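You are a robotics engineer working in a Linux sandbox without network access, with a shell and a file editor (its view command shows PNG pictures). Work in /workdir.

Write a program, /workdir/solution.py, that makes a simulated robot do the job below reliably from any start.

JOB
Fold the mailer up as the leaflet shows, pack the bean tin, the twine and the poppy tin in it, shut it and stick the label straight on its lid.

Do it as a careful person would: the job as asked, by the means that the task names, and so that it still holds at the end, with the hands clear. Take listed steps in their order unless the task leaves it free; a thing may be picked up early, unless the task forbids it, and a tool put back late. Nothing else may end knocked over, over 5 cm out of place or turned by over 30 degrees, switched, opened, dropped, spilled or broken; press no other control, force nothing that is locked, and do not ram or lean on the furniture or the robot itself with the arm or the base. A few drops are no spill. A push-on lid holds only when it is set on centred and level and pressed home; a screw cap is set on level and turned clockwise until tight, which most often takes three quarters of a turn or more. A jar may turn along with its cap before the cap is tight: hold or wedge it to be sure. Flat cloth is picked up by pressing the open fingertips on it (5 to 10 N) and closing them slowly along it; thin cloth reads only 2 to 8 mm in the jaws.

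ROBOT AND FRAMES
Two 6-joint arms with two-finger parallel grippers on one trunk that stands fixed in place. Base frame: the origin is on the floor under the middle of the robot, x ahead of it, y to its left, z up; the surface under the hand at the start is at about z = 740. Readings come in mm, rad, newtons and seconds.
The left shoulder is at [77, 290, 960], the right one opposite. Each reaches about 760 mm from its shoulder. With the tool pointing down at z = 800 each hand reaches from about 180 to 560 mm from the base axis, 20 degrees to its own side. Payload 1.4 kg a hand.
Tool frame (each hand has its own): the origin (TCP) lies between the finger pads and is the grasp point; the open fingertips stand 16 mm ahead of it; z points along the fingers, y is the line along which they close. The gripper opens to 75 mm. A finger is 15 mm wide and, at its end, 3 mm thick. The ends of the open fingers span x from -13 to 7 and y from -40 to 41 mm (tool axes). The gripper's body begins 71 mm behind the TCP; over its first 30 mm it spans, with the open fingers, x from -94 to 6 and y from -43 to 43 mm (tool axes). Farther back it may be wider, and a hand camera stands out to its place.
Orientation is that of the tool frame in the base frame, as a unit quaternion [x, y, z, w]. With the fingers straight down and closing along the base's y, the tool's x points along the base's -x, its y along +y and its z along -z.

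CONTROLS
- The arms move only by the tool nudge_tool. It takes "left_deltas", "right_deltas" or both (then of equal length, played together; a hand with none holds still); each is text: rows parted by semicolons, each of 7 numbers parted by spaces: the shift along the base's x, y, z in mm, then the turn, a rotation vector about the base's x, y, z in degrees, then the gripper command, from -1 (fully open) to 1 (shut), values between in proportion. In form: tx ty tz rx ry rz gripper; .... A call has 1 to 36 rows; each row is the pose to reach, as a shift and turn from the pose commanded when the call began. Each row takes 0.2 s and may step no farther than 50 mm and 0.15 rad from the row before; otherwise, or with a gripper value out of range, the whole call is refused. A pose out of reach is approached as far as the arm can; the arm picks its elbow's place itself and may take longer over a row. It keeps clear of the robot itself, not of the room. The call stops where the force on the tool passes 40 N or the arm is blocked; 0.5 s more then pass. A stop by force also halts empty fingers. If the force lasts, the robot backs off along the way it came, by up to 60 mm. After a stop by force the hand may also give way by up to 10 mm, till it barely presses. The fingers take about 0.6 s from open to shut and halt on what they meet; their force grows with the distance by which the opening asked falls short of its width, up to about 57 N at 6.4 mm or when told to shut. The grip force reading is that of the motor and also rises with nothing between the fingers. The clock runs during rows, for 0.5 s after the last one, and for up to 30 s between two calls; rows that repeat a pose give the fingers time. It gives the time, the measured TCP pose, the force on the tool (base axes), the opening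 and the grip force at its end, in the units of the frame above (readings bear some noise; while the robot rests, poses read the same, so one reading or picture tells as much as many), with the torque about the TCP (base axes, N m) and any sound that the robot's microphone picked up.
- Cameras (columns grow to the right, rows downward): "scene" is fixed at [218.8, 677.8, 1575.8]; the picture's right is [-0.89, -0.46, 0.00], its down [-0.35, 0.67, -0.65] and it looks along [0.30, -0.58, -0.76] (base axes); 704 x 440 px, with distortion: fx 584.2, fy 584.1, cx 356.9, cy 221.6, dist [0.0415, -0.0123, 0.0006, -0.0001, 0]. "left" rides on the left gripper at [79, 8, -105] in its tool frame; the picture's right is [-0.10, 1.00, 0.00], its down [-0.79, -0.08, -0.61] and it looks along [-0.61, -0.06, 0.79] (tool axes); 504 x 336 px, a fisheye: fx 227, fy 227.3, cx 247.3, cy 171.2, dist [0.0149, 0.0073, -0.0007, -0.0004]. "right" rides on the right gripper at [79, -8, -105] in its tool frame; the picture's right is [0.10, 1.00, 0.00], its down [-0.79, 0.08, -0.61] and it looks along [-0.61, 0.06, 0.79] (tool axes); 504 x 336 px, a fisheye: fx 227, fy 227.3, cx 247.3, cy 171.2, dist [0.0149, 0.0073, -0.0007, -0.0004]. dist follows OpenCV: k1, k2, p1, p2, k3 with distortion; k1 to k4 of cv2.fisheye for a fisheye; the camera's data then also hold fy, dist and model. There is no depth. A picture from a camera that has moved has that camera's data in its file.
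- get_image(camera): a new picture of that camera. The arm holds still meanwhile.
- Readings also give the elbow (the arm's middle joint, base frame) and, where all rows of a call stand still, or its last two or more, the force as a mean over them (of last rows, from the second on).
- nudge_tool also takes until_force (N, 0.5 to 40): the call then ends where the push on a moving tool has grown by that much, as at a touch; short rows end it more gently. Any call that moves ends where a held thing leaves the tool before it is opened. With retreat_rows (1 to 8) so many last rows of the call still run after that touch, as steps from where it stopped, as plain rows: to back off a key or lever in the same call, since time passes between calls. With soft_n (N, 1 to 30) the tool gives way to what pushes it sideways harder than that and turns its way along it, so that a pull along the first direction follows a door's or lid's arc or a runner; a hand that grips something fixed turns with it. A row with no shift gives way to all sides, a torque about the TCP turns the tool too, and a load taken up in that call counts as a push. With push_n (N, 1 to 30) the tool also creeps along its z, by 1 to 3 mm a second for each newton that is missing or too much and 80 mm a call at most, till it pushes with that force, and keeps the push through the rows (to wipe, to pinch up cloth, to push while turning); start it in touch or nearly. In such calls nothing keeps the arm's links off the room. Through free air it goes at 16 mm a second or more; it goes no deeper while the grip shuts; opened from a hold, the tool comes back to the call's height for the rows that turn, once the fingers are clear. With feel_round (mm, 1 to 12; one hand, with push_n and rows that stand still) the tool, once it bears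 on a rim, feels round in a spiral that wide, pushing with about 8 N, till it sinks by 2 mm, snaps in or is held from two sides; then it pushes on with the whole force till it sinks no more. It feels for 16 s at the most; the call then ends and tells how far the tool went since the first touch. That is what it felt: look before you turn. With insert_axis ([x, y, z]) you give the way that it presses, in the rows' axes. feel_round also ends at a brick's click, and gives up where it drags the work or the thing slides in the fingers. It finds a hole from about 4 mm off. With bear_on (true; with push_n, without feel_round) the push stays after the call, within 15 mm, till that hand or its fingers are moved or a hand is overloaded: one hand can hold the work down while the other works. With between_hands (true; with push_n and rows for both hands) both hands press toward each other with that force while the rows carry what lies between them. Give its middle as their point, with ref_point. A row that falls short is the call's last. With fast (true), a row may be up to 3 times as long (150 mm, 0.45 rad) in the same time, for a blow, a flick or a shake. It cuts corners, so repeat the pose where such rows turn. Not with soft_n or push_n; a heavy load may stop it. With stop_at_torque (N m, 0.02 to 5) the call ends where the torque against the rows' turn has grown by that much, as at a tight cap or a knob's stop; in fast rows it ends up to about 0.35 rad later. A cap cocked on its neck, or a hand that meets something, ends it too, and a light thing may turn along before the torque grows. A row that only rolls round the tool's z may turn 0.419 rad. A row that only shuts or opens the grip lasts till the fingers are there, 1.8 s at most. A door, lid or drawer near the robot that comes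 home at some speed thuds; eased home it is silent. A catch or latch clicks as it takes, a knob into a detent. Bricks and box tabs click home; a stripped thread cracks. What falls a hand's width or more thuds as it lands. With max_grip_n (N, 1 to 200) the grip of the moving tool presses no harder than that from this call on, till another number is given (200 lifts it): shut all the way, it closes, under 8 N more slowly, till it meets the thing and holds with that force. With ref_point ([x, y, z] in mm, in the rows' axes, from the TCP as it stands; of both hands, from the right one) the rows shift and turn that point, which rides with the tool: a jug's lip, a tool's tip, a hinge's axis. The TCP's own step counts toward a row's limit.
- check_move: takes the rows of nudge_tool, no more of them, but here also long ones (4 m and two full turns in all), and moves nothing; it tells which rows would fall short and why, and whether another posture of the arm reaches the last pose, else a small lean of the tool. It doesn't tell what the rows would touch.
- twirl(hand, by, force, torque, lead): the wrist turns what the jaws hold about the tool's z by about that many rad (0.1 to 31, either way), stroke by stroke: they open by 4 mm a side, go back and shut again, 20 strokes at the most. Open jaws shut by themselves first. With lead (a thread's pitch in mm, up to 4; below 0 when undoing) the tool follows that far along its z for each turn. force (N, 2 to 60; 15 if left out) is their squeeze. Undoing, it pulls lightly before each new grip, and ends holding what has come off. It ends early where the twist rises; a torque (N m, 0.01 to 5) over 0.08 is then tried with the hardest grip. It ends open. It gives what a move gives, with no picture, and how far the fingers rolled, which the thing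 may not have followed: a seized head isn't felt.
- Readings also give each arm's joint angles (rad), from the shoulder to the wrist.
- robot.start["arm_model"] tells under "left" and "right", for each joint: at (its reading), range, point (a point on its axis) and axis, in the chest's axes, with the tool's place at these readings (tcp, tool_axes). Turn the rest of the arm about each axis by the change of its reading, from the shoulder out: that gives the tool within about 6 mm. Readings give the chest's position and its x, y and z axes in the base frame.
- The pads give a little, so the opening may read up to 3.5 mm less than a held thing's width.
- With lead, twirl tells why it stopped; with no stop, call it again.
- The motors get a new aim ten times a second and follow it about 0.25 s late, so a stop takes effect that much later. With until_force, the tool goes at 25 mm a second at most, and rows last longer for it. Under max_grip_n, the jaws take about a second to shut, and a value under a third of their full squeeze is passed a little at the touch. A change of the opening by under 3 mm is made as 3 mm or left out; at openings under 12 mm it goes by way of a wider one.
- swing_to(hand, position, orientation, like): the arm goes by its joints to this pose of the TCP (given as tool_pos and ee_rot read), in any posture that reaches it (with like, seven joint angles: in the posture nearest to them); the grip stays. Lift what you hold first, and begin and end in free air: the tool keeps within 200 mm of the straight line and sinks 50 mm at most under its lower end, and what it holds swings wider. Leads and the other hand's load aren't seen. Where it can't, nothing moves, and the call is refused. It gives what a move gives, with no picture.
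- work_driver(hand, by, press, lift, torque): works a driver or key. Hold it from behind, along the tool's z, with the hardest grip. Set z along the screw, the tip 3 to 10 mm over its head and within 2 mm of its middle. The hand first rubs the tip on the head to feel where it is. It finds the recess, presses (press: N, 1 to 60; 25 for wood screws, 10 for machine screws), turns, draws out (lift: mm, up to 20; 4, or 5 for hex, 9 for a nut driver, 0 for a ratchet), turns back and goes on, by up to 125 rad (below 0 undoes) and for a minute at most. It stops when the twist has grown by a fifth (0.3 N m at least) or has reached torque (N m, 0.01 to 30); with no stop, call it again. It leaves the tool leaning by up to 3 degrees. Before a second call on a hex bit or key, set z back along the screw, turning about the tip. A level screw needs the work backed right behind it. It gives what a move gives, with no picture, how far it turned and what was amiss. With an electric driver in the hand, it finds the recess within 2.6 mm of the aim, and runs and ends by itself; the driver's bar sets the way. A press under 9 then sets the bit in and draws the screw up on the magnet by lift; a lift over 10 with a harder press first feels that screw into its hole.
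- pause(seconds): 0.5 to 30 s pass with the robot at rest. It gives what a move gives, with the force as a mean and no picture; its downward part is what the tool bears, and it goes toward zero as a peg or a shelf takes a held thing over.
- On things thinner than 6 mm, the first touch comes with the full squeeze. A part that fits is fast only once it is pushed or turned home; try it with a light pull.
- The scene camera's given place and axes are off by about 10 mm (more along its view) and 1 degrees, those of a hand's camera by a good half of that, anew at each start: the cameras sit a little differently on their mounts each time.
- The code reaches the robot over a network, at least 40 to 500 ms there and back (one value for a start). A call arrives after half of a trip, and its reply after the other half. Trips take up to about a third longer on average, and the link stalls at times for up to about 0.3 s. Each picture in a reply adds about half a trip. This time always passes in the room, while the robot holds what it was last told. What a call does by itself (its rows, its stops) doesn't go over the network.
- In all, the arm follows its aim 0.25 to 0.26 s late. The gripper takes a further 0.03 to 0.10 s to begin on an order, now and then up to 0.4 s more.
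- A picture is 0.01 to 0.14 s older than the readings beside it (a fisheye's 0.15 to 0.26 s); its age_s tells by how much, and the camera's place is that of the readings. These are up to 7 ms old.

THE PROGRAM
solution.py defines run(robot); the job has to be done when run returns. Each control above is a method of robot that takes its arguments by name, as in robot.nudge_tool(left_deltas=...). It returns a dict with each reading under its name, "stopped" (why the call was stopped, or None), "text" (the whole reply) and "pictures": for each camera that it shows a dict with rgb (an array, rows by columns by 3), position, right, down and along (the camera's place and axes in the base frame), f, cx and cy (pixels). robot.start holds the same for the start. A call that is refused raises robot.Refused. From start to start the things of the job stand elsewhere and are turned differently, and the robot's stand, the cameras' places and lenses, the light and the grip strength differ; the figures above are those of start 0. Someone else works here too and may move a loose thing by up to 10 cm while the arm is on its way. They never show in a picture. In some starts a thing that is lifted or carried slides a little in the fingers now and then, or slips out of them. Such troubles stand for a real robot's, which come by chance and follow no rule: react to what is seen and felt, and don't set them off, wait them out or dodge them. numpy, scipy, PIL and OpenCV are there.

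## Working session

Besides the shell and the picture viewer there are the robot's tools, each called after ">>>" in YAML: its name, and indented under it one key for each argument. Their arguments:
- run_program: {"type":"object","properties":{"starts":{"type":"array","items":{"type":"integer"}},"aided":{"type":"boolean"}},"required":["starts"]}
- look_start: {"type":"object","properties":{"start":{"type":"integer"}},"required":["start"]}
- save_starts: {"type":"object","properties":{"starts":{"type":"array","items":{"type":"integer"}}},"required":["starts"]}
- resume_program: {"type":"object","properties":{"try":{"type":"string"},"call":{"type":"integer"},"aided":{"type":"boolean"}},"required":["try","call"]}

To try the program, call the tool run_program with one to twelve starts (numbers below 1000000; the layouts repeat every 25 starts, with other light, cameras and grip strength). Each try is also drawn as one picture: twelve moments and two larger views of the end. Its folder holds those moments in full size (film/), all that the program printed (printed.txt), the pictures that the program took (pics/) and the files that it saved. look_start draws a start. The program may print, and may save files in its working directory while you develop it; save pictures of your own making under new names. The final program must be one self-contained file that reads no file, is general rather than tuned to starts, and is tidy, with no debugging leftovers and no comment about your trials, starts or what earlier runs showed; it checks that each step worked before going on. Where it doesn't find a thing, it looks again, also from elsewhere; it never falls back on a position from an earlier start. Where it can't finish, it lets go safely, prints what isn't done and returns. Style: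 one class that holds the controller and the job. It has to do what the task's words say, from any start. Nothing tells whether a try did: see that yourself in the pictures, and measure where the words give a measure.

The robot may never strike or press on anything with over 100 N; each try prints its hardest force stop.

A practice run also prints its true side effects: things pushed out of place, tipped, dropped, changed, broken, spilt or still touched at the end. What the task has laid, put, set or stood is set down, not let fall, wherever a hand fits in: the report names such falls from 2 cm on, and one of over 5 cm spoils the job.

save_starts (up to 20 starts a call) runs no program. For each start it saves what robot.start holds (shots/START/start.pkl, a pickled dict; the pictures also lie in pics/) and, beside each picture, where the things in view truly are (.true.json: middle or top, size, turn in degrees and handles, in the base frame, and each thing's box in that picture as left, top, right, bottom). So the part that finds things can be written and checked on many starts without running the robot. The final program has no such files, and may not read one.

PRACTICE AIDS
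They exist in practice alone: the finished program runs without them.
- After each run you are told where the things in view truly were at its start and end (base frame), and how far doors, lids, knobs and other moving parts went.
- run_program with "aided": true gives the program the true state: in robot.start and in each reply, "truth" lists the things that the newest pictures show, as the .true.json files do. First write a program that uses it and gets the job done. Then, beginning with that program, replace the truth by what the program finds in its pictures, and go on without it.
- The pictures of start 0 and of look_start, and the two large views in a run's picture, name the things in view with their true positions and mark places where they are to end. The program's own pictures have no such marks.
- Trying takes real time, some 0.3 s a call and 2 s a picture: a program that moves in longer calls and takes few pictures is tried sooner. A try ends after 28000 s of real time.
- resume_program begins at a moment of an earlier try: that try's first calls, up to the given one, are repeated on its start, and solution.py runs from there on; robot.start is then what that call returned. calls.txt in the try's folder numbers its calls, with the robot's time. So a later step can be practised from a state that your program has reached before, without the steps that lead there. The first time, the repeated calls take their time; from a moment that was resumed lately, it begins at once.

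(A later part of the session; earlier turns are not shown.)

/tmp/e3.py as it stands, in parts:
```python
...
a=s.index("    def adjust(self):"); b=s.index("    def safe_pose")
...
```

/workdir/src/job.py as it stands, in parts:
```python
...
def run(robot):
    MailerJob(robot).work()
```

View /workdir/runs/122_start6001/film.png

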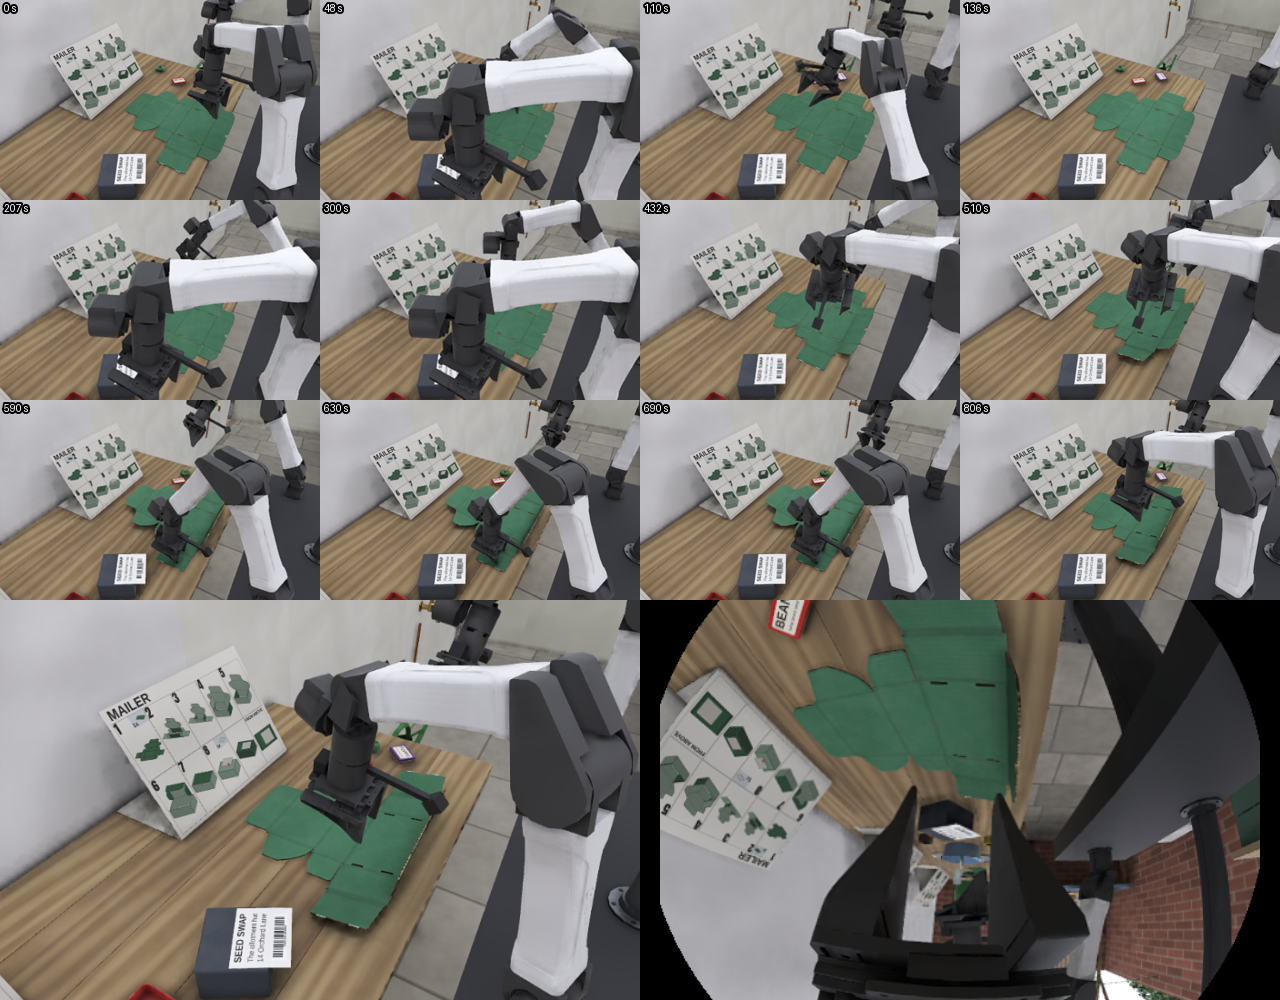

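View /workdir/runs/122_start6016/film.png

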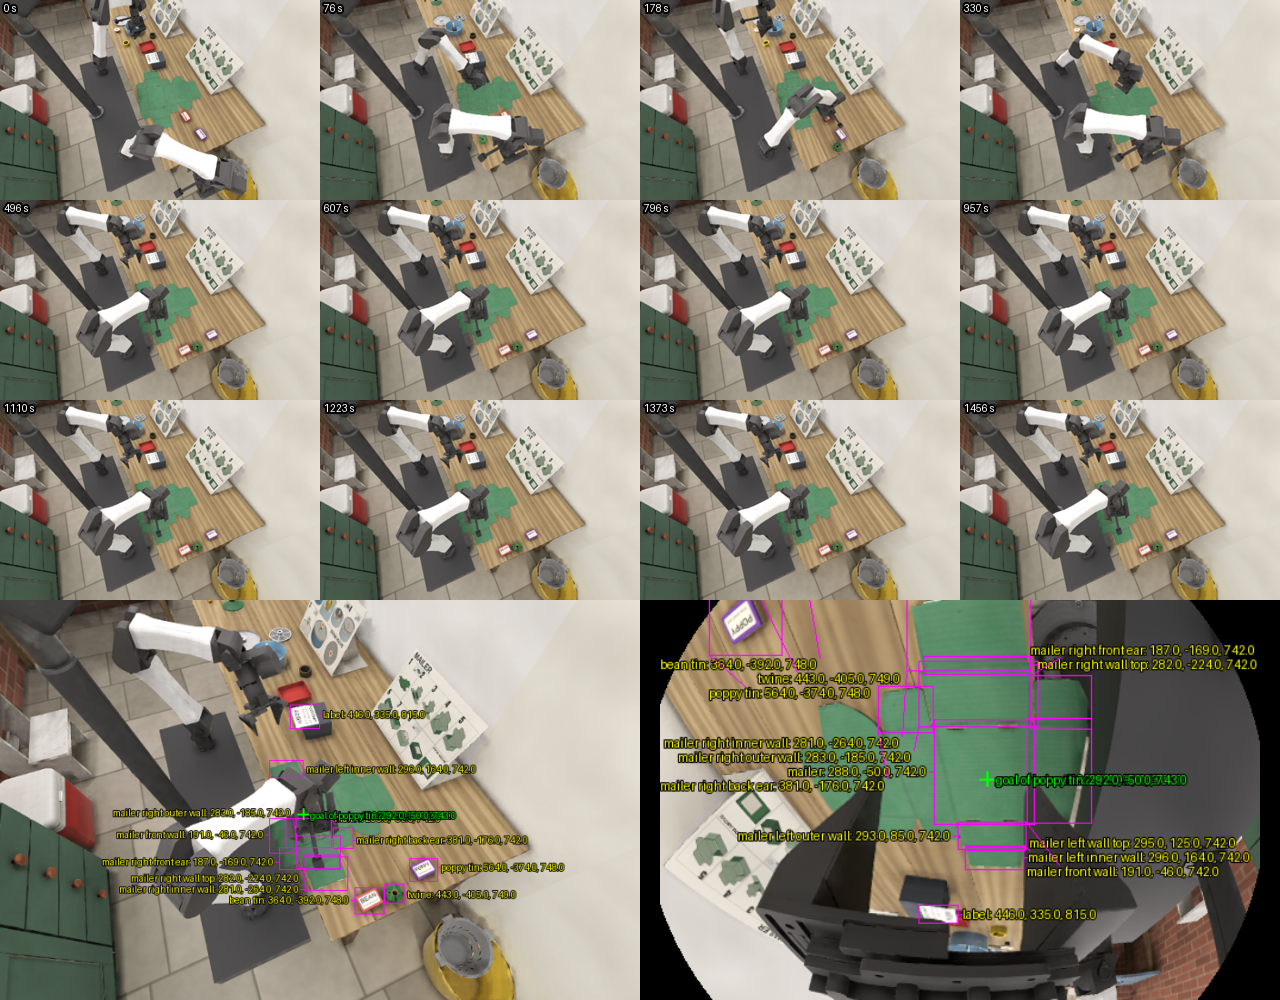

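View /workdir/runs/122_start6021/film.png

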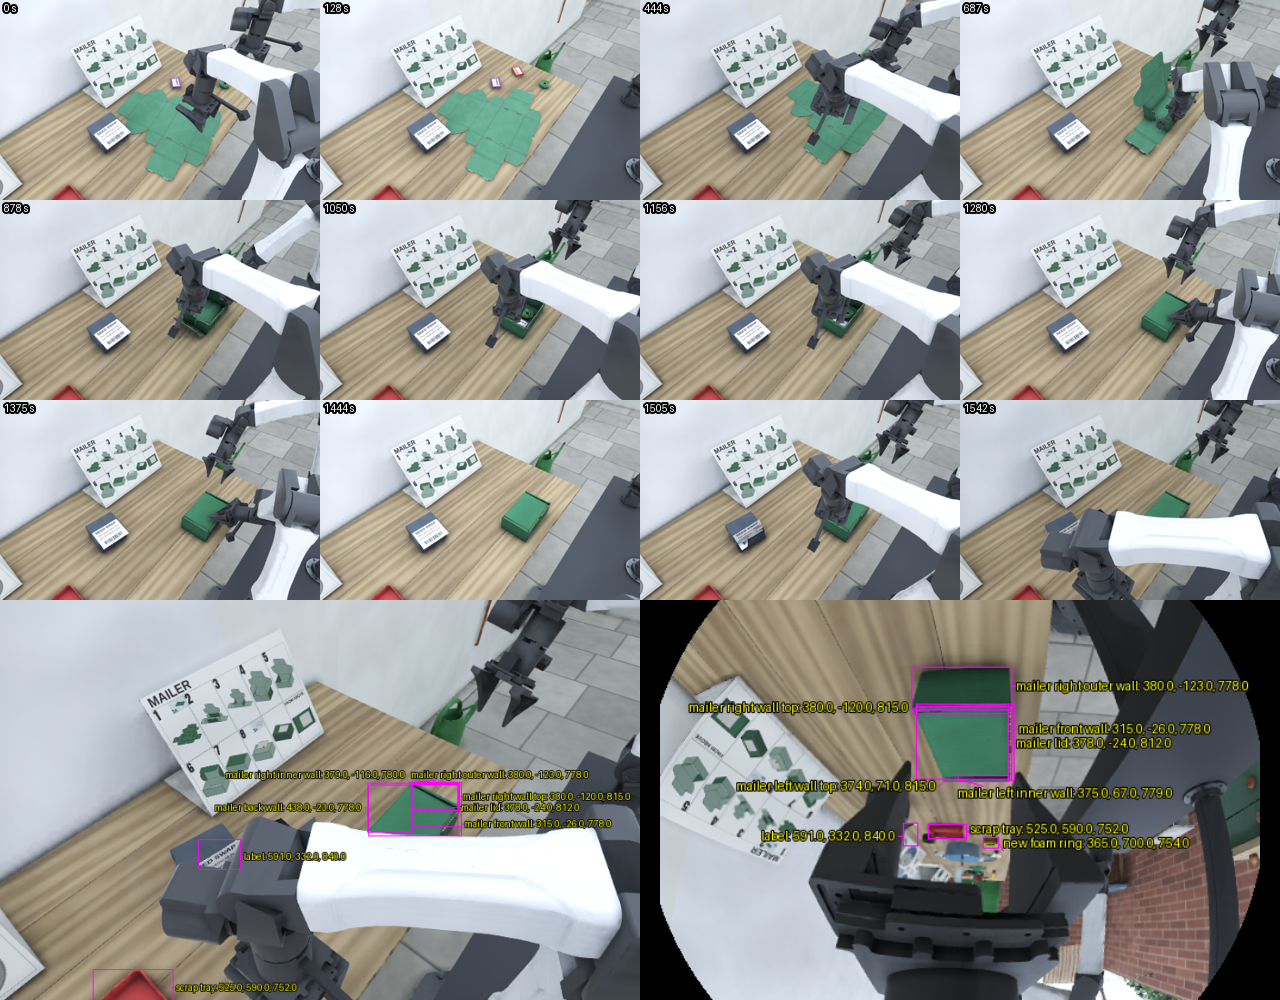

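```bash
cd /workdir/src; sed -n 1,94p p8_label.py; sed -n 80,200p hooks.py; cat redo.py | head -50
```

```text
    # ------------------------------------------------------------ the label

    def label_grip(self, corner, roll, pitch):
        """Fingertips and tool axes for pinching the left (1) or right (-1) corner of the label's free edge."""
        label = self.things['label']
        frame = yawed(label.yaw)
        tip = label.place + frame @ (CORNER * [1, corner, 1]) + (FEEDER_HEIGHT + 1) * UP
        return tip, frame @ pitched(pitch) @ leaning((0, 0, roll))

    def plan_label_grip(self):
        """The corner, roll and pitch that the left arm has most room for."""
        def merit(choice):
            (corner, roll, pitch), frame = choice, yawed(self.things['label'].yaw)
            tip, turn = self.label_grip(*choice)
            places = [tip + frame @ offset - turn @ TIP
                      for offset in ((-26, 0, 50), (-24, 0, 3), (0, 0, 0), (22, -40 * corner, 110))]
            room = min(inverse('left', place, turn)[1] - (clear_of_trunk(place, turn)[0] - place)[0] / 50
                       for place in places)
            return min(room, 0.15) - (62 - pitch) / 200 + 0.01 * corner - roll / 3000

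        return max(((corner, roll, pitch) for corner in (1, -1) for roll in (-90, 90)
                    for pitch in (62, 54, 46, 38, 30)), key=merit)

    def turn_mailer(self, corner, roll):
        """Push the shut mailer round, clockwise, till the left wrist can lay the label square on it."""
        def within_range():
            point = self.waypoint('left', label_arc(3, corner), pitched(62) @ leaning((0, 0, roll)))
            return reach_margin('left', point['tip'], point['turn']) > 0.1

        def push(attempt):
            start, share = np.array([-WALL_X - 6, 76, 22]), 0.4 if attempt else 1
            end = start + 125 * share * level(14)
            self.fly('left', start + [-25, 0, 120], (20, 8, -70), 0)
            self.move('left', step(start + [-25, 0, 40], pace=20), step(start - [11, 0, 0]),
                      step(start, push=(2, 0, 0), pace=4),
                      step(end, pace=6), wait(3), step(end + [-28, 12, 8], push=NO_PUSH),
                      step(end + [-50, 22, 120], pace=20))
            self.state[:2] += 88 * share * level(self.angle('yaw') - 5)[:2]
            self.expect({'yaw': self.angle('yaw') - 28 * share})
            self.park('left')
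            self.look('right')

        self.until('the shut mailer cannot be turned', within_range, push)

    def approach_label(self):
        """Stand over the label till the hand's camera confirms its place; gives the grip."""
        for _ in range(4):
            before, grip = self.things['label'], self.plan_label_grip()
            self.turn_mailer(*grip[:2])
            tip, turn = self.label_grip(*grip)
            self.travel('left', tip + yawed(before.yaw) @ [-10, 0, 110], turn, 30)
            seen = self.spot(self.see('left'), 'label')
            if seen and np.linalg.norm(seen.place - before.place) < 12 and abs(seen.yaw - before.yaw) < 6:
                return grip
            self.spread_arms()
            self.find('label')
            if np.linalg.norm(self.things['label'].place - before.place) < 5:
                self.travel('left', tip + yawed(before.yaw) @ [-10, 0, 110], turn, 30)
                return grip
        raise RuntimeError('the label does not show clearly')

    def peel_label(self, corner, roll, pitch):
        """Pinch a corner and peel it up and inward."""
        hand, frame = 'left', yawed(self.things['label'].yaw)
        tip = self.label_grip(corner, roll, pitch)[0]
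        self.glide(hand, dict(tip=tip + frame @ [-26, 0, 50], pace=15), dict(tip=tip + frame @ [-24, 0, 3], pace=8),
                   dict(rows=2))
        tip = tip - 0.5 * (self.pose(hand)[0] - self.arms[hand].goal[0])
        self.glide(hand, dict(tip=tip, pace=4), dict(rows=2), dict(gap=0, rows=6), max_grip_n=30)
        tip = self.pose(hand)[0]
        self.glide(hand, *dwelling(3, (dict(tip=tip + frame @ [ahead, -inward * corner, up], pace=5)
                                       for ahead, inward, up in PEEL)))

    def label_on_lid(self):
        """Place and yaw of the label in the mailer's frame, judged by its far edge; None if there is no label."""
        self.look('right', LABEL_VIEW)
        view, (origin, axes) = self.see('right'), self.site('left')
        rows, columns = np.nonzero(colour_of(view, 'label')[0])
        x, y = axes[:2, :2].T @ (onto_level(view, sight_lines(view, np.c_[columns, rows]), TABLE + LID_HEIGHT + 5)
                                 - origin[:2]).T
        far = (x > 12) & (x < WALL_X + 2) & (np.abs(y) < 88)
        if far.sum() < 200:
            return None
        x, y = x[far], y[far]
        middle = np.percentile(y, [1, 99]).mean()
        places = np.linspace(-40, 40, 11)
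        edge = np.array([x[np.abs(y - middle - place) < 4].max(initial=0) for place in places])
        slope, distance = theilslopes(edge, places)[:2]
        return Record(place=np.array([distance - LABEL_LENGTH / 2, middle + 30 * slope, 0]),
                      yaw=-np.degrees(np.arctan(slope)))

    def lay_label(self, corner, roll):
        """Touch the far edge down, square the label by sight and lower it; False if the fingers prove empty.

        return ok
    def calibrate(s, counts):
        v = super().calibrate(counts); m = s.truth.get('mailer')
        dbg('calibrated', {c: '%.1f' % np.mean([np.sum(s.misfit(k, s.calibration) ** 2) / 6 for k in s.sights if k.camera == c] or [0]) for c in UNKNOWNS}, s.state[[0, 1, 5]], m and (m['centre'], m['yaw'] + 90))
        for h in HANDS: dbg('   ', h, 'lag', s.arms[h].lag * 1e3, 'bias', s.arms[h].bias * 1e3, 'foot', s.errors(h)[30:33], 'cam', s.errors(h)[6:9])
        if m:
            a = np.array(s.truth['mailer left inner wall']['pivot']) - s.truth['mailer right inner wall']['pivot'] if all(f'mailer {h} inner wall' in s.truth for h in HANDS) else level(m['yaw'] + 180)
            yaw = heading(a) - 90; yaw = yaw if abs(wrapped(yaw - m['yaw'] - 90)) < 0.7 else m['yaw'] + 90
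            s.gauge = np.r_[m['centre'][:2], 0], np.r_[s.state[:2], 0], wrapped(s.state[5] - yaw)
        return v
    def survey_table(s, view): super().survey_table(view); dbg(s.table)
    def spot(s, view, name):
        f = super().spot(view, name); t = s.truth.get(name)
        dbg(s.robot.n, 'spot', name, view.camera, f and (f.place[:2], round(f.yaw), round(f.miss, 1)), 'err', f and t and ((f.place - s.mine(t['centre']))[:2], round(wrapped(f.yaw - t['yaw'] - (90 if name == 'label' else 0), 180)))); return f
    def estimate(s, views, unsure):
        fit = super().estimate(views, unsure); s.last = Record(found=fit.found, share=fit.share, spread=fit.spread)
        s.looks.append(dict(views=[v.index for v in views], unsure=unsure, locked=dict(s.locked), prior=s.state.copy(), fit=fit.state.copy(), fresh=dict(s.fresh))); return fit
    def look(s, hand, stance=HIGH_VIEW, unsure=None):
        try: super().look(hand, stance, unsure)
        except RuntimeError as e:
            dbg('LOOK FAILED', e)
            if not (s.correct and s.fresh): raise
        true = {}
        for v in s.views[-3:]: true.update(v['fresh'])
        bad = {k: s.angle(k) - v for k, v in true.items() if k in SLOT and abs(s.angle(k) - v) > (1.4 if k in ('x', 'y', 'yaw') else 2.5 if k in (unsure or ()) or k in ('front', 'back') else 6)}
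        dbg(s.robot.n, 'LOOK', hand[0], '%d %.2f' % (s.last.found, s.last.share), ' '.join('%s=%.0f' % (short(k), s.angle(k)) for k in unsure or ()), '| off:', ' '.join('%s%+.0f' % (short(k), v) for k, v in bad.items()), '|', s.changes())
        if s.correct and true.get('tilt', 0) < 4: s.expect({k: true[k] for k, v in bad.items() if abs(v) > 4})
        s.keep()
    def carry_out(s, name, stage):
        ok = super().carry_out(name, stage)
        if ok: s.mark(stage.__name__)
        if ok and s.truth and stage.__name__ in ('pack', 'shut'):
            T = s.truth; m = T['mailer']; B = yawed(m['yaw'] + 90); dbg('GOODS', *[np.round(B.T @ (np.array(T[k]['centre']) - np.r_[m['centre'][:2], 740])) for k in GOODS])
        s.save(); return ok
    def withdraw(s): dbg('SETBACK', traceback.format_exc().strip().split('\n')[-1], [f.name for f in traceback.extract_tb(__import__('sys').exc_info()[2])]); super().withdraw()
    def stages(s):
        L = super().stages(); names = [f.__name__ for _, f in L]
        return [a for a in L[names.index(s.first) if s.first else 0:names.index(s.final) + 1 if s.final else None]]
    def save(s): pickle.dump((s.views, s.looks), open('log.pkl', 'wb'))
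def begin(robot, state=None):
    global T0; T0 = time.time()
    if state is None: return Dev(robot)
    D = [pickle.load(open(glob.glob('/workdir/runs/%s*/st/%s.pkl' % tuple(one.split('/')))[0], 'rb')) for one in state.split('|')]
    d = Dev.__new__(Dev); d.__dict__.update(min(D, key=lambda k: sum(min(np.linalg.norm(k['arms'][h].sent[0] - robot.start[h + '_tool_pos']), np.linalg.norm(forward(h, k['arms'][h].joints)[0] - robot.start[h + '_tool_pos'])) for h in HANDS)))
    d.views = []; d.looks = []; d.robot = Spy(robot, d.calls); d.robot.job = d; d.reading = robot.start; return d
def go(robot, state=None, first=None, final=None, limit=2400, extra=None, until=None):
    if until: limit = until - time.time()
    if until and limit < 420: return
    watchdog(limit); d = begin(robot, state); d.first = first; d.final = final
    try: extra(d) if extra else d.work()
    except BaseException: dbg(traceback.format_exc()); print(traceback.format_exc()[-600:])
    dbg('END', d.robot.n, 'real %.0f' % (time.time() - T0)); d.save()
# redo.py RUN [look numbers]: re-fit logged looks offline; overlay in /tmp/a.png (yellow fit, red truth)
exec(open('/workdir/src/off.py').read())
from PIL import Image
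def short(k): return k.replace('left ', 'L').replace('right ', 'R').replace('front_ear', 'fe').replace('back_ear', 'be')
def load(run):
    d = sorted(glob.glob(f'/workdir/runs/{run}*'))[0]; V, L = pickle.load(open(d + '/log.pkl', 'rb'))
    P = sorted(glob.glob(d + '/pics/*.png'), key=lambda p: int(p.split('/')[-1].split('_')[0])); P = P[len(P) - (max(v['index'] for v in V) + 1):]
    return d, {v['index']: v for v in V}, L, P
def view(v, P):
    rgb = np.array(Image.open(P[v['index']]).convert('RGB')); assert v['camera'] in P[v['index']]
    w = Record(**{k: v[k] for k in ('camera', 'lens', 'eye', 'axes', 'doubt', 'arms')}, **colour_layers(rgb, v['cast'] if v['cast'] is not None else 0), rgb=rgb)
    w.usable = usable_part(w); return w
def truth(look, V):
    t = {}
    for i in range(max(0, look['views'][0] - 3), look['views'][0]): t.update({k: x for k, x in V[i]['fresh'].items() if 0})
    for i in look['views']: t.update(V[i]['fresh'])
    return {k: x for k, x in t.items() if k in SLOT}
def draw(views, states, out='/tmp/a.png'):
    ims = []
    for w in views:
        im = w.rgb.copy()
        for st, col in zip(states, ((255, 0, 0), (255, 255, 0))):
            for p in project(w, silhouette(w, panel_frames(st))[1]): cv2.circle(im, tuple(np.int32(p)), 1, col, -1)
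        ims.append(cv2.resize(im, (int(im.shape[1] * 336 / im.shape[0]), 336)))
    return np.hstack(ims)
J = MailerJob.__new__(MailerJob); J.locked = {}
def refit(look, V, P, views=None):
    views = views or [view(V[i], P) for i in look['views']]; J.state = look['prior'].copy(); J.locked = look.get('locked', {}); return views, J.estimate(views, look['unsure'])
if __name__ == '__main__':
    d, V, L, P = load(sys.argv[1]); rows = []
    for n, look in enumerate(L):
        call = V[look['views'][-1]]['call']
        if len(sys.argv) > 2 and str(call) not in sys.argv[2:]: continue
        views, fit = refit(look, V, P); t = truth(look, V); st = fit.state.copy()
        for k, x in t.items(): st[SLOT[k]] = x
        print(call, fit.found, '%.2f' % fit.share, ' '.join('%s%+.0f' % (short(k), fit.state[SLOT[k]] - x) for k, x in t.items() if abs(fit.state[SLOT[k]] - x) > 2.5), '|', ' '.join('%s=%.0f' % (short(k), fit.state[SLOT[k]]) for k in look['unsure']))
        if len(sys.argv) > 2: rows.append(draw(views, [st, fit.state]))
    if rows: Image.fromarray(np.vstack(rows[-3:])).save('/tmp/a.png')
```

```bash
cd /workdir/src; cat > sheet.py <<'E'
import sys,glob,numpy as np,cv2
def pics(run): return sorted(glob.glob(f'/workdir/runs/{run}/pics/*.png'),key=lambda p:int(p.split('/')[-1].split('_')[0]))
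if __name__=='__main__':
    P=pics(sys.argv[1]); cams=sys.argv[2].split(','); lo,hi=int(sys.argv[3]),int(sys.argv[4]); W=int(sys.argv[5]) if len(sys.argv)>5 else 320
    Q=[p for p in P if any(c in p.split('/')[-1] for c in cams) and lo<=int(p.split('/')[-1].split('_')[0])<=hi]
    ims=[]
    for p in Q:
        im=cv2.imread(p)
        if 'scene' in p and len(sys.argv)>6: a,b,c,d=map(int,sys.argv[6].split(',')); im=im[b:d,a:c]
        im=cv2.resize(im,(W,W*2//3),interpolation=cv2.INTER_AREA); cv2.putText(im,p.split('/')[-1][:-4],(3,14),0,0.5,(0,255,255),1); ims.append(im)
    n=1280//W; ims+=[ims[0]*0]*(-len(ims)%n); cv2.imwrite(sys.argv[7] if len(sys.argv)>7 else '/tmp/a.png',np.vstack([np.hstack(ims[i:i+n]) for i in range(0,len(ims),n)])); print(len(Q))
E
for s in 6019 6000 6021 6001; do echo $s; ls ../runs/122_start$s/pics | grep png | sort -n | tail -75 | sed 's/.png//; s/_scene/s/; s/_left/l/; s/_right/r/' | tr '\n' ' '; echo; done; cat ../runs/122_start6019/pics/$(ls ../runs/122_start6019/pics | grep json | sort -n | tail -2 | head -1) | head -c 700; grep -n "def table_top" -A12 p2_vision.py
```

```text
6019
535r 537r 544l 545r 546s 553r 560l 561r 562s 569r 570l 571s 577l 578r 579s 590r 591l 592s 598r 599l 600s 604r 605l 606s 617l 618r 619s 622l 623r 624s 630l 631r 632s 656l 657r 658s 683l 684r 685s 710l 711r 712s 739l 740r 741s 744s 747r 748l 749s 751l 758r 759l 760s 763r 764l 765s 766r 769r 770l 771s 772r 775r 776l 777s 778r 789r 790l 791s 804r 805l 806s 807r 809r 810l 811s 
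6000
565s 572r 573l 574s 580l 581r 582s 593r 594l 595s 601r 602l 603s 615l 616r 617s 620l 621r 622s 629l 630r 631s 655l 656r 657s 684l 685r 686s 712l 713r 714s 717s 719l 722r 723l 724s 726l 733r 734l 735s 738r 739l 740s 741r 744r 745l 746s 747r 750r 751l 752s 753r 764r 765l 766s 785r 786l 787s 788r 790r 791l 792s 799r 800l 801s 804r 805l 806s 825r 826l 827s 828r 830r 831l 832s 
6021
563l 564r 565s 576r 577l 578s 584r 585l 586s 597l 598r 599s 602l 603r 604s 611l 612r 613s 637l 638r 639s 642s 645r 646l 647s 649l 652s 660r 661l 662s 665r 666l 667s 668r 673s 676r 677l 678s 680l 683s 691r 692l 693s 696r 697l 698s 699r 703s 705l 707l 709l 712r 713l 714s 716l 719s 721l 724s 732r 733l 734s 737r 738l 739s 740r 748r 749l 750s 753s 755l 757l 759l 762r 763l 764s 
6001
145s 150r 152r 154r 157r 159r 161r 164r 166r 168r 170r 173r 175r 181l 184l 186l 188l 190l 192l 195l 197l 199l 201l 203l 206l 208l 214s 217r 218l 219s 229r 230l 231s 245r 246l 247s 264l 265r 266s 283r 284l 285s 292r 293l 294s 303r 304l 305s 312r 313l 314s 323r 324l 325s 334r 335l 336s 345r 346l 347s 354r 355l 356s 362r 363l 364s 372r 373l 374s 382r 383l 384s 392r 393l 394s 
{"position": [181.4, 430.5, 1113.4], "right": [0.0707, 0.9974, 0.0166], "down": [0.8051, -0.0669, 0.5894], "along": [0.5889, -0.0282, -0.8078], "f": 227.0, "cx": 247.3, "cy": 171.2, "fy": 227.3, "dist": [0.0149, 0.0073, -0.0007, -0.0004], "model": "fisheye", "age_s": 0.222}118:def table_top(view):
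119-    """A map of the bare table and the card on it."""
120-    top = cv2.morphologyEx(np.uint8(from_above(view, view.wood | view.green) > 0.5), cv2.MORPH_CLOSE,
121-                           np.ones((3, 3), np.uint8))
122-    regions = cv2.connectedComponents(top)[1]
123-    return regions == np.bincount(regions[top > 0]).argmax()
124-
125-
126-# ---------------------------------------------------------------- fitting the mailer to pictures
127-
128-def edge_marks(spacing=7):
129-    """Points along all panel edges: their panel, place in the flat blank and direction."""
130-    parts, places, directions = [], [], []
```

```bash
cd /workdir/src; python3 sheet.py 122_start6019 left,right 577 741 320 0,0,704,440 /tmp/a.png; python3 sheet.py 122_start6000 left,scene 615 714 320 200,120,500,320 /tmp/b.png; sed -n '545,700p' ../runs/122_start6019/calls.txt | awk '{printf "%s:%s%s ", $1,$2,substr($4,1,1)}'
```

```text
22
12
545:1105.2n 546:1106.6n 547:1108.5n 548:1110.5n 549:1112.3n 550:1112.4g 551:1112.6g 552:1112.7g 553:1114.9n 554:1116.5n 555:1119.3n 556:1120.5n 557:1121.6n 558:1121.7g 559:1121.8g 560:1122.0g 561:1124.0n 562:1125.2n 563:1126.2n 564:1126.3g 565:1126.5g 566:1126.7g 567:1128.2n 568:1129.9n 569:1137.8n 570:1140.0n 571:1144.3n 572:1148.7n 573:1150.1n 574:1152.0n 575:1153.7n 576:1155.5n 577:1155.6g 578:1155.8g 579:1156.0g 580:1157.9n 581:1158.9n 582:1159.0g 583:1159.2g 584:1159.3g 585:1161.2n 586:1169.0n 587:1177.0n 588:1181.8n 589:1184.8n 590:1185.0g 591:1185.1g 592:1185.3g 593:1187.1n 594:1190.0n 595:1191.2n 596:1192.4n 597:1193.7n 598:1194.9n 599:1196.2n 600:1197.2n 601:1198.9n 602:1200.7n 603:1202.0n 604:1203.2n 605:1204.4n 606:1205.5n 607:1207.3n 608:1209.2n 609:1211.0n 610:1212.8n 611:1214.8n 612:1216.6n 613:1221.3n 614:1222.7n 615:1224.9n 616:1225.0g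 617:1225.2g 618:1225.4g 619:1229.5n 620:1234.4n 621:1235.8n 622:1238.6n 623:1239.8n 624:1241.1n 625:1242.3n 626:1243.3n 627:1245.0n 628:1246.1n 629:1247.3n 630:1248.5n 631:1249.8n 632:1250.8n 633:1252.8n 634:1254.7n 635:1256.5n 636:1258.3n 637:1260.1n 638:1262.0n 639:1266.6n 640:1268.0n 641:1271.3n 642:1273.5n 643:1273.6g 644:1273.8g 645:1273.9g 646:1275.5n 647:1280.4n 648:1281.8n 649:1284.8n 650:1286.1n 651:1287.1n 652:1288.1n 653:1289.3n 654:1290.4n 655:1291.4n 656:1292.6n 657:1293.8n 658:1295.0n 659:1296.1n 660:1298.1n 661:1299.9n 662:1301.8n 663:1303.6n 664:1305.4n 665:1307.2n 666:1311.9n 667:1313.5n 668:1316.8n 669:1319.0n 670:1319.1g 671:1319.2g 672:1319.4g 673:1321.0n 674:1325.9n 675:1327.3n 676:1329.9n 677:1331.3n 678:1332.6n 679:1334.8n 680:1335.8n 681:1337.1n 682:1338.4n 683:1339.4n 684:1340.6n 685:1342.2n 686:1343.5n 687:1344.5n 688:1346.5n 689:1348.3n 690:1350.2n 691:1352.0n 692:1353.8n 693:1355.6n 694:1360.3n 695:1361.7n 696:1365.0n 697:1365.9s 698:1368.1n 699:1368.2g 700:1368.4g 
```

View /tmp/a.png

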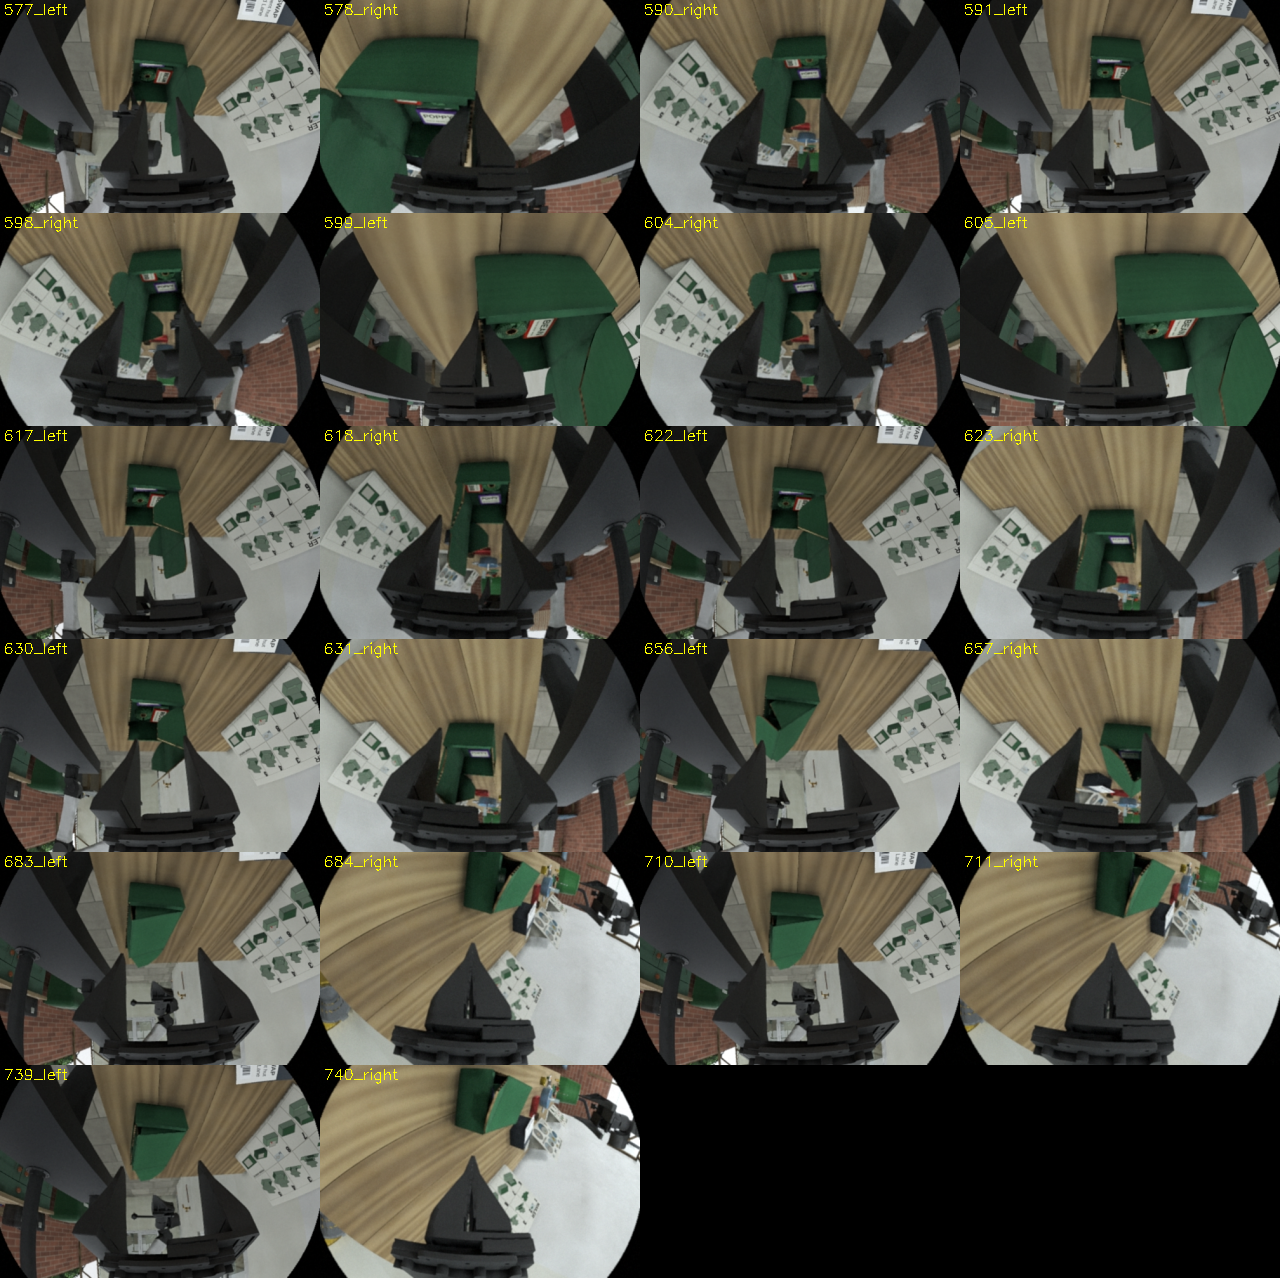

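View /tmp/b.png

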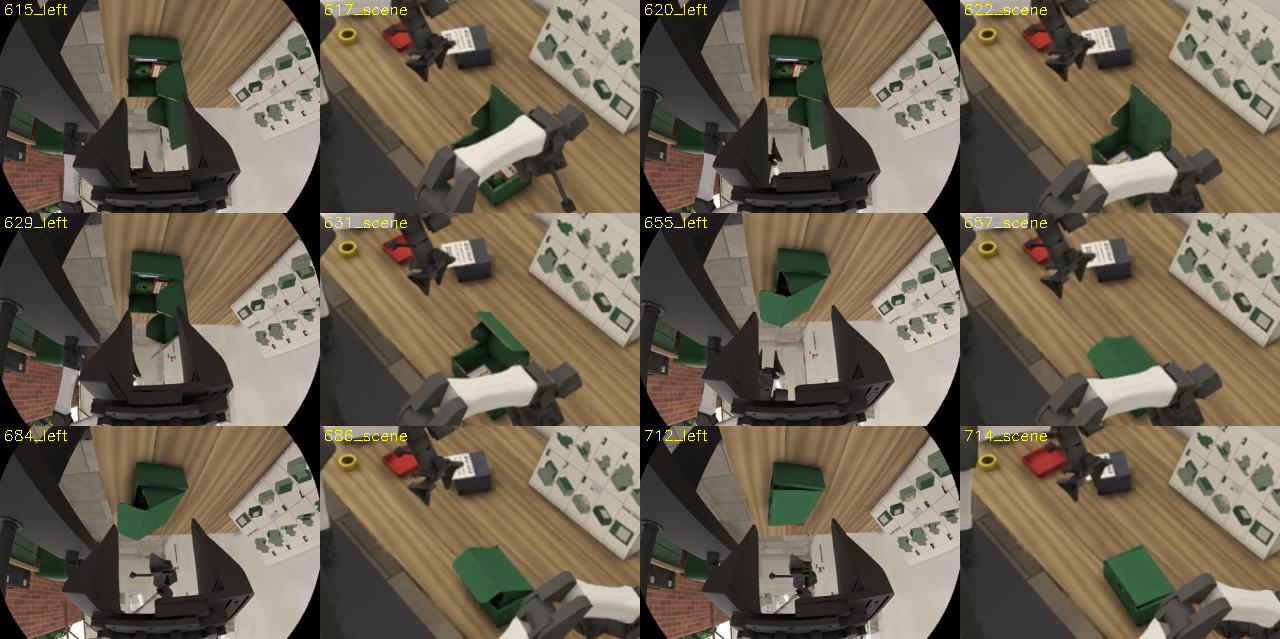

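```bash
cd /workdir/src; python3 - <<'E'
import cv2,numpy as np
def crop(run,n,box):
    im=cv2.imread(f'/workdir/runs/{run}/pics/{n}.png'); a,b,c,d=box; im=cv2.resize(im[b:d,a:c],(320,320),interpolation=cv2.INTER_CUBIC)
    im=np.uint8(255*(im/255.)**0.6); cv2.putText(im,run[-4:]+' '+n,(3,14),0,0.5,(0,255,255),1); return im
A='122_start6019';B='122_start6000'
R=[[crop(A,'618_right',(150,40,350,240)),crop(A,'622_left',(150,50,350,250)),crop(A,'631_right',(150,100,330,280)),crop(A,'657_right',(180,100,340,260))],
[crop(B,'594_left',(150,40,350,240)),crop(B,'602_left',(220,60,490,330)),crop(B,'616_right',(150,40,350,240)),crop(B,'620_left',(170,40,320,190))]]
cv2.imwrite('/tmp/a.png',np.vstack([np.hstack(r) for r in R]))
E
for s in 6000 6003 6004 6007 6011 6018 6019 6021 6023 6024; do python3 - $s <<'E'
import sys
L=[l.split() for l in open(f'/workdir/runs/122_start{sys.argv[1]}/calls.txt')]
t=[float(l[1]) for l in L]; d=[round(b-a,1) for a,b in zip(t,t[1:])]
k=[i for i in range(400,len(d)-6) if 7.3<d[i]<8.6 and 1.9<d[i+1]<2.6 and d[i-1]<2.6]
print(sys.argv[1],[(i+2,d[i+1:i+6]) for i in k])
E
done
```

```text
6000 [(542, [2.4, 4.3, 4.5, 1.6, 1.9]), (563, [2.3, 2.5, 4.2, 4.3, 1.6]), (693, [2.0, 0.2, 0.4, 0.4, 0.4]), (765, [2.0, 8.0, 2.8, 8.0, 2.8])]
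6003 [(554, [2.3, 4.3, 4.3, 1.5, 1.9]), (575, [2.3, 4.5, 4.5, 1.5, 1.9]), (672, [2.1, 8.0, 2.7, 8.1, 2.6])]
6004 [(554, [2.5, 3.7, 4.4, 1.6, 2.0]), (575, [2.3, 2.5, 3.6, 4.4, 1.7]), (683, [2.0, 0.3, 0.5, 0.4, 0.5])]
6007 [(511, [2.2, 4.2, 4.3, 1.4, 1.8]), (532, [2.3, 4.1, 4.2, 1.4, 1.8]), (631, [2.4, 7.9, 2.3, 2.5, 1.2]), (633, [2.3, 2.5, 1.2, 1.2, 1.3])]
6011 [(525, [2.2, 4.5, 4.3, 1.6, 1.9]), (546, [2.3, 4.4, 4.5, 1.6, 1.8]), (657, [2.4, 8.0, 2.5, 2.5, 1.3]), (659, [2.5, 2.5, 1.3, 1.3, 1.5])]
6018 [(598, [2.4, 4.5, 4.6, 1.6, 2.2]), (668, [2.0, 0.5, 0.6, 0.6, 0.6])]
6019 [(542, [2.2, 4.2, 4.3, 1.4, 1.9]), (569, [2.2, 4.3, 4.4, 1.4, 1.9]), (755, [2.4, 7.9, 2.4, 2.5, 1.2]), (757, [2.4, 2.5, 1.2, 1.2, 1.4])]
6021 [(528, [2.2, 4.3, 4.2, 1.5, 1.8]), (549, [2.3, 4.4, 4.2, 1.5, 1.8]), (623, [2.0, 0.1, 0.2, 0.1, 0.3]), (654, [2.0, 0.1, 0.2, 0.1, 0.3])]
6023 [(600, [2.3, 4.6, 4.3, 1.6, 2.0]), (627, [2.4, 2.7, 3.3, 4.4, 1.6]), (755, [2.0, 0.2, 0.4, 0.4, 0.4])]
6024 [(539, [2.3, 3.7, 4.3, 1.4, 1.9]), (560, [2.2, 3.8, 4.3, 1.5, 1.9]), (642, [2.0, 0.1, 0.3, 0.2, 0.3])]
```

View /tmp/a.png

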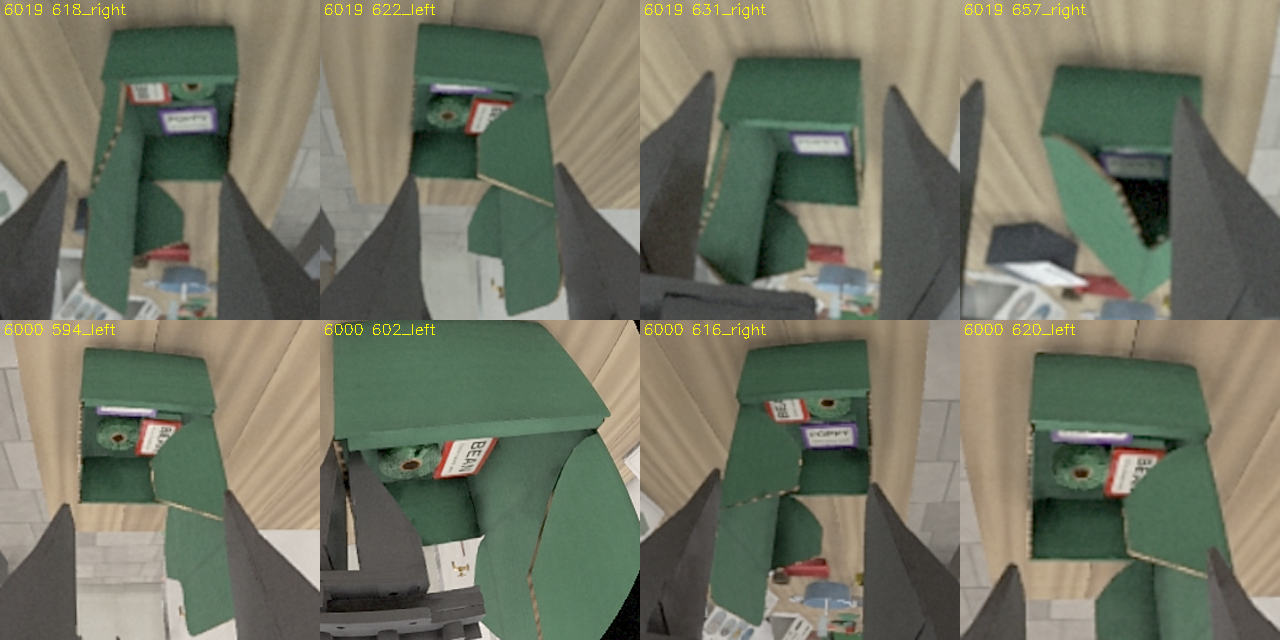

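```bash
cd /workdir/src; ls ../runs/122_start6016/pics | grep png | sort -n | sed -n 22,34p | tr '\n' ' '; python3 - <<'E'
import cv2,numpy as np,glob
from sheet import pics
def get(run,n,box=None,size=(426,284)):
    im=cv2.imread(f'/workdir/runs/{run}/pics/{n}.png')
    if box: a,b,c,d=box; im=im[b:d,a:c]
    im=cv2.resize(im,size,interpolation=cv2.INTER_AREA); cv2.putText(im,run[-4:]+' '+n,(3,14),0,0.5,(0,255,255),1); return im
P=[p.split('/')[-1][:-4] for p in pics('122_start6016')]; k=[i for i,p in enumerate(P) if 'scene' in p and i>10][0]; print(P[k-1:k+4])
A='122_start6016';B='122_start6001';C='122_start6021'
R=[[get(A,P[k]),get(A,P[k+1]),get(B,'283_right')],[get(B,'285_scene',(150,130,600,430)),get(B,'323_right'),get(B,'334_right')],[get(B,'336_scene',(150,130,600,430)),get(B,'345_right'),get(B,'347_scene',(150,130,600,430))],
[get(C,'649_left'),get(C,'652_scene',(120,200,420,400)),get(C,'661_left')],[get(C,'680_left'),get(C,'721_left'),get(C,'733_left')]]
cv2.imwrite('/tmp/a.png',np.vstack([np.hstack(r) for r in R]))
E
sed -n '600,728p' ../runs/122_start6021/calls.txt | awk '{printf "%s:%s%s ", $1,$2,substr($4,1,1)}'; echo; sed -n '235,330p' ../runs/122_start6001/calls.txt | awk '{printf "%s:%s%s ", $1,$2,substr($4,1,1)}'
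```

```text
061_left.png 063_left.png 066_left.png 068_left.png 075_scene.png 077_right.png 081_scene.png 083_right.png 084_scene.png 085_scene.png 086_scene.png 088_left.png 092_right.png ['068_left', '075_scene', '077_right', '081_scene', '083_right']
600:1203.9n 601:1210.8n 602:1210.9g 603:1215.4n 604:1222.0n 605:1222.1g 606:1222.3g 607:1222.5g 608:1226.8n 609:1226.9g 610:1234.4n 611:1241.1n 612:1241.2g 613:1248.7n 614:1252.0n 615:1256.6n 616:1258.3n 617:1261.6n 618:1262.5s 619:1269.1n 620:1269.2g 621:1269.4g 622:1269.6g 623:1277.4n 624:1279.4n 625:1279.5g 626:1279.7g 627:1279.8g 628:1280.1g 629:1282.0n 630:1282.9s 631:1290.5n 632:1297.4n 633:1297.6g 634:1302.2n 635:1308.9n 636:1309.0g 637:1309.2g 638:1309.3g 639:1313.7n 640:1313.8g 641:1321.3n 642:1328.0n 643:1328.1g 644:1335.6n 645:1338.8n 646:1343.3n 647:1351.2n 648:1354.9n 649:1357.9n 650:1364.5n 651:1364.6g 652:1364.8g 653:1365.0g 654:1372.8n 655:1374.8n 656:1374.9g 657:1375.1g 658:1375.2g 659:1375.5g 660:1377.4n 661:1385.0n 662:1391.9n 663:1392.0g 664:1396.9n 665:1397.0g 666:1398.8n 667:1398.9g 668:1400.6n 669:1400.7g 670:1402.4n 671:1409.0n 672:1409.1g 673:1409.3g 674:1409.5g 675:1413.8n 676:1413.9g 677:1421.5n 678:1428.1n 679:1428.2g 680:1435.7n 681:1435.8g 682:1443.3n 683:1444.4n 684:1444.5g 685:1452.0n 686:1455.2n 687:1459.7n 688:1467.6n 689:1471.2n 690:1474.4n 691:1481.1n 692:1481.2g 693:1481.3g 694:1481.6g 695:1489.4n 696:1491.2n 697:1491.3g 698:1491.5g 699:1491.7g 700:1492.0g 701:1493.9n 702:1495.9n 703:1496.9n 704:1498.7n 705:1499.8n 706:1503.0n 707:1504.8n 708:1505.0g 709:1505.2g 710:1505.4g 711:1512.2n 712:1518.8n 713:1518.9g 714:1523.8n 715:1523.9g 716:1525.7n 717:1525.8g 718:1527.5n 719:1527.6g 720:1529.3n 721:1535.9n 722:1536.0g 723:1536.2g 724:1536.4g 725:1538.6n 726:1539.6n 727:1541.4n 728:1542.4n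 
235:489.4n 236:491.6n 237:492.8n 238:494.1n 239:495.5n 240:497.1n 241:501.4n 242:502.9n 243:503.9n 244:507.4n 245:508.3s 246:509.9n 247:510.1g 248:510.2g 249:510.4g 250:511.9s 251:512.9n 252:515.3n 253:517.4n 254:518.6n 255:520.2n 256:520.4g 257:520.6g 258:520.8g 259:522.6n 260:524.6n 261:528.6n 262:536.5n 263:539.0n 264:542.2n 265:543.9n 266:545.3n 267:545.4g 268:545.6g 269:545.8g 270:549.0n 271:552.9n 272:554.2n 273:556.5n 274:557.7n 275:558.8n 276:558.9g 277:559.1g 278:559.2g 279:563.1n 280:566.9n 281:574.4n 282:582.1n 283:584.6n 284:590.0n 285:593.3n 286:593.4g 287:593.6g 288:593.8g 289:597.9n 290:601.8n 291:609.3n 292:617.0n 293:620.4n 294:625.9n 295:629.4n 296:629.5g 297:629.7g 298:629.9g 299:634.0n 300:637.9n 301:645.3n 302:653.0n 303:657.5n 304:663.0n 305:666.2n 306:666.3g 307:666.5g 308:666.7g 309:669.2n 310:671.9n 311:673.7n 312:674.8n 313:678.2n 314:679.3n 315:679.4g 316:679.6g 317:679.8g 318:683.9n 319:685.2n 320:687.5n 321:688.7n 322:689.8n 323:689.9g 324:690.1g 325:690.3g 326:694.0n 327:697.9n 328:705.3n 329:713.0n 330:715.4n 
```

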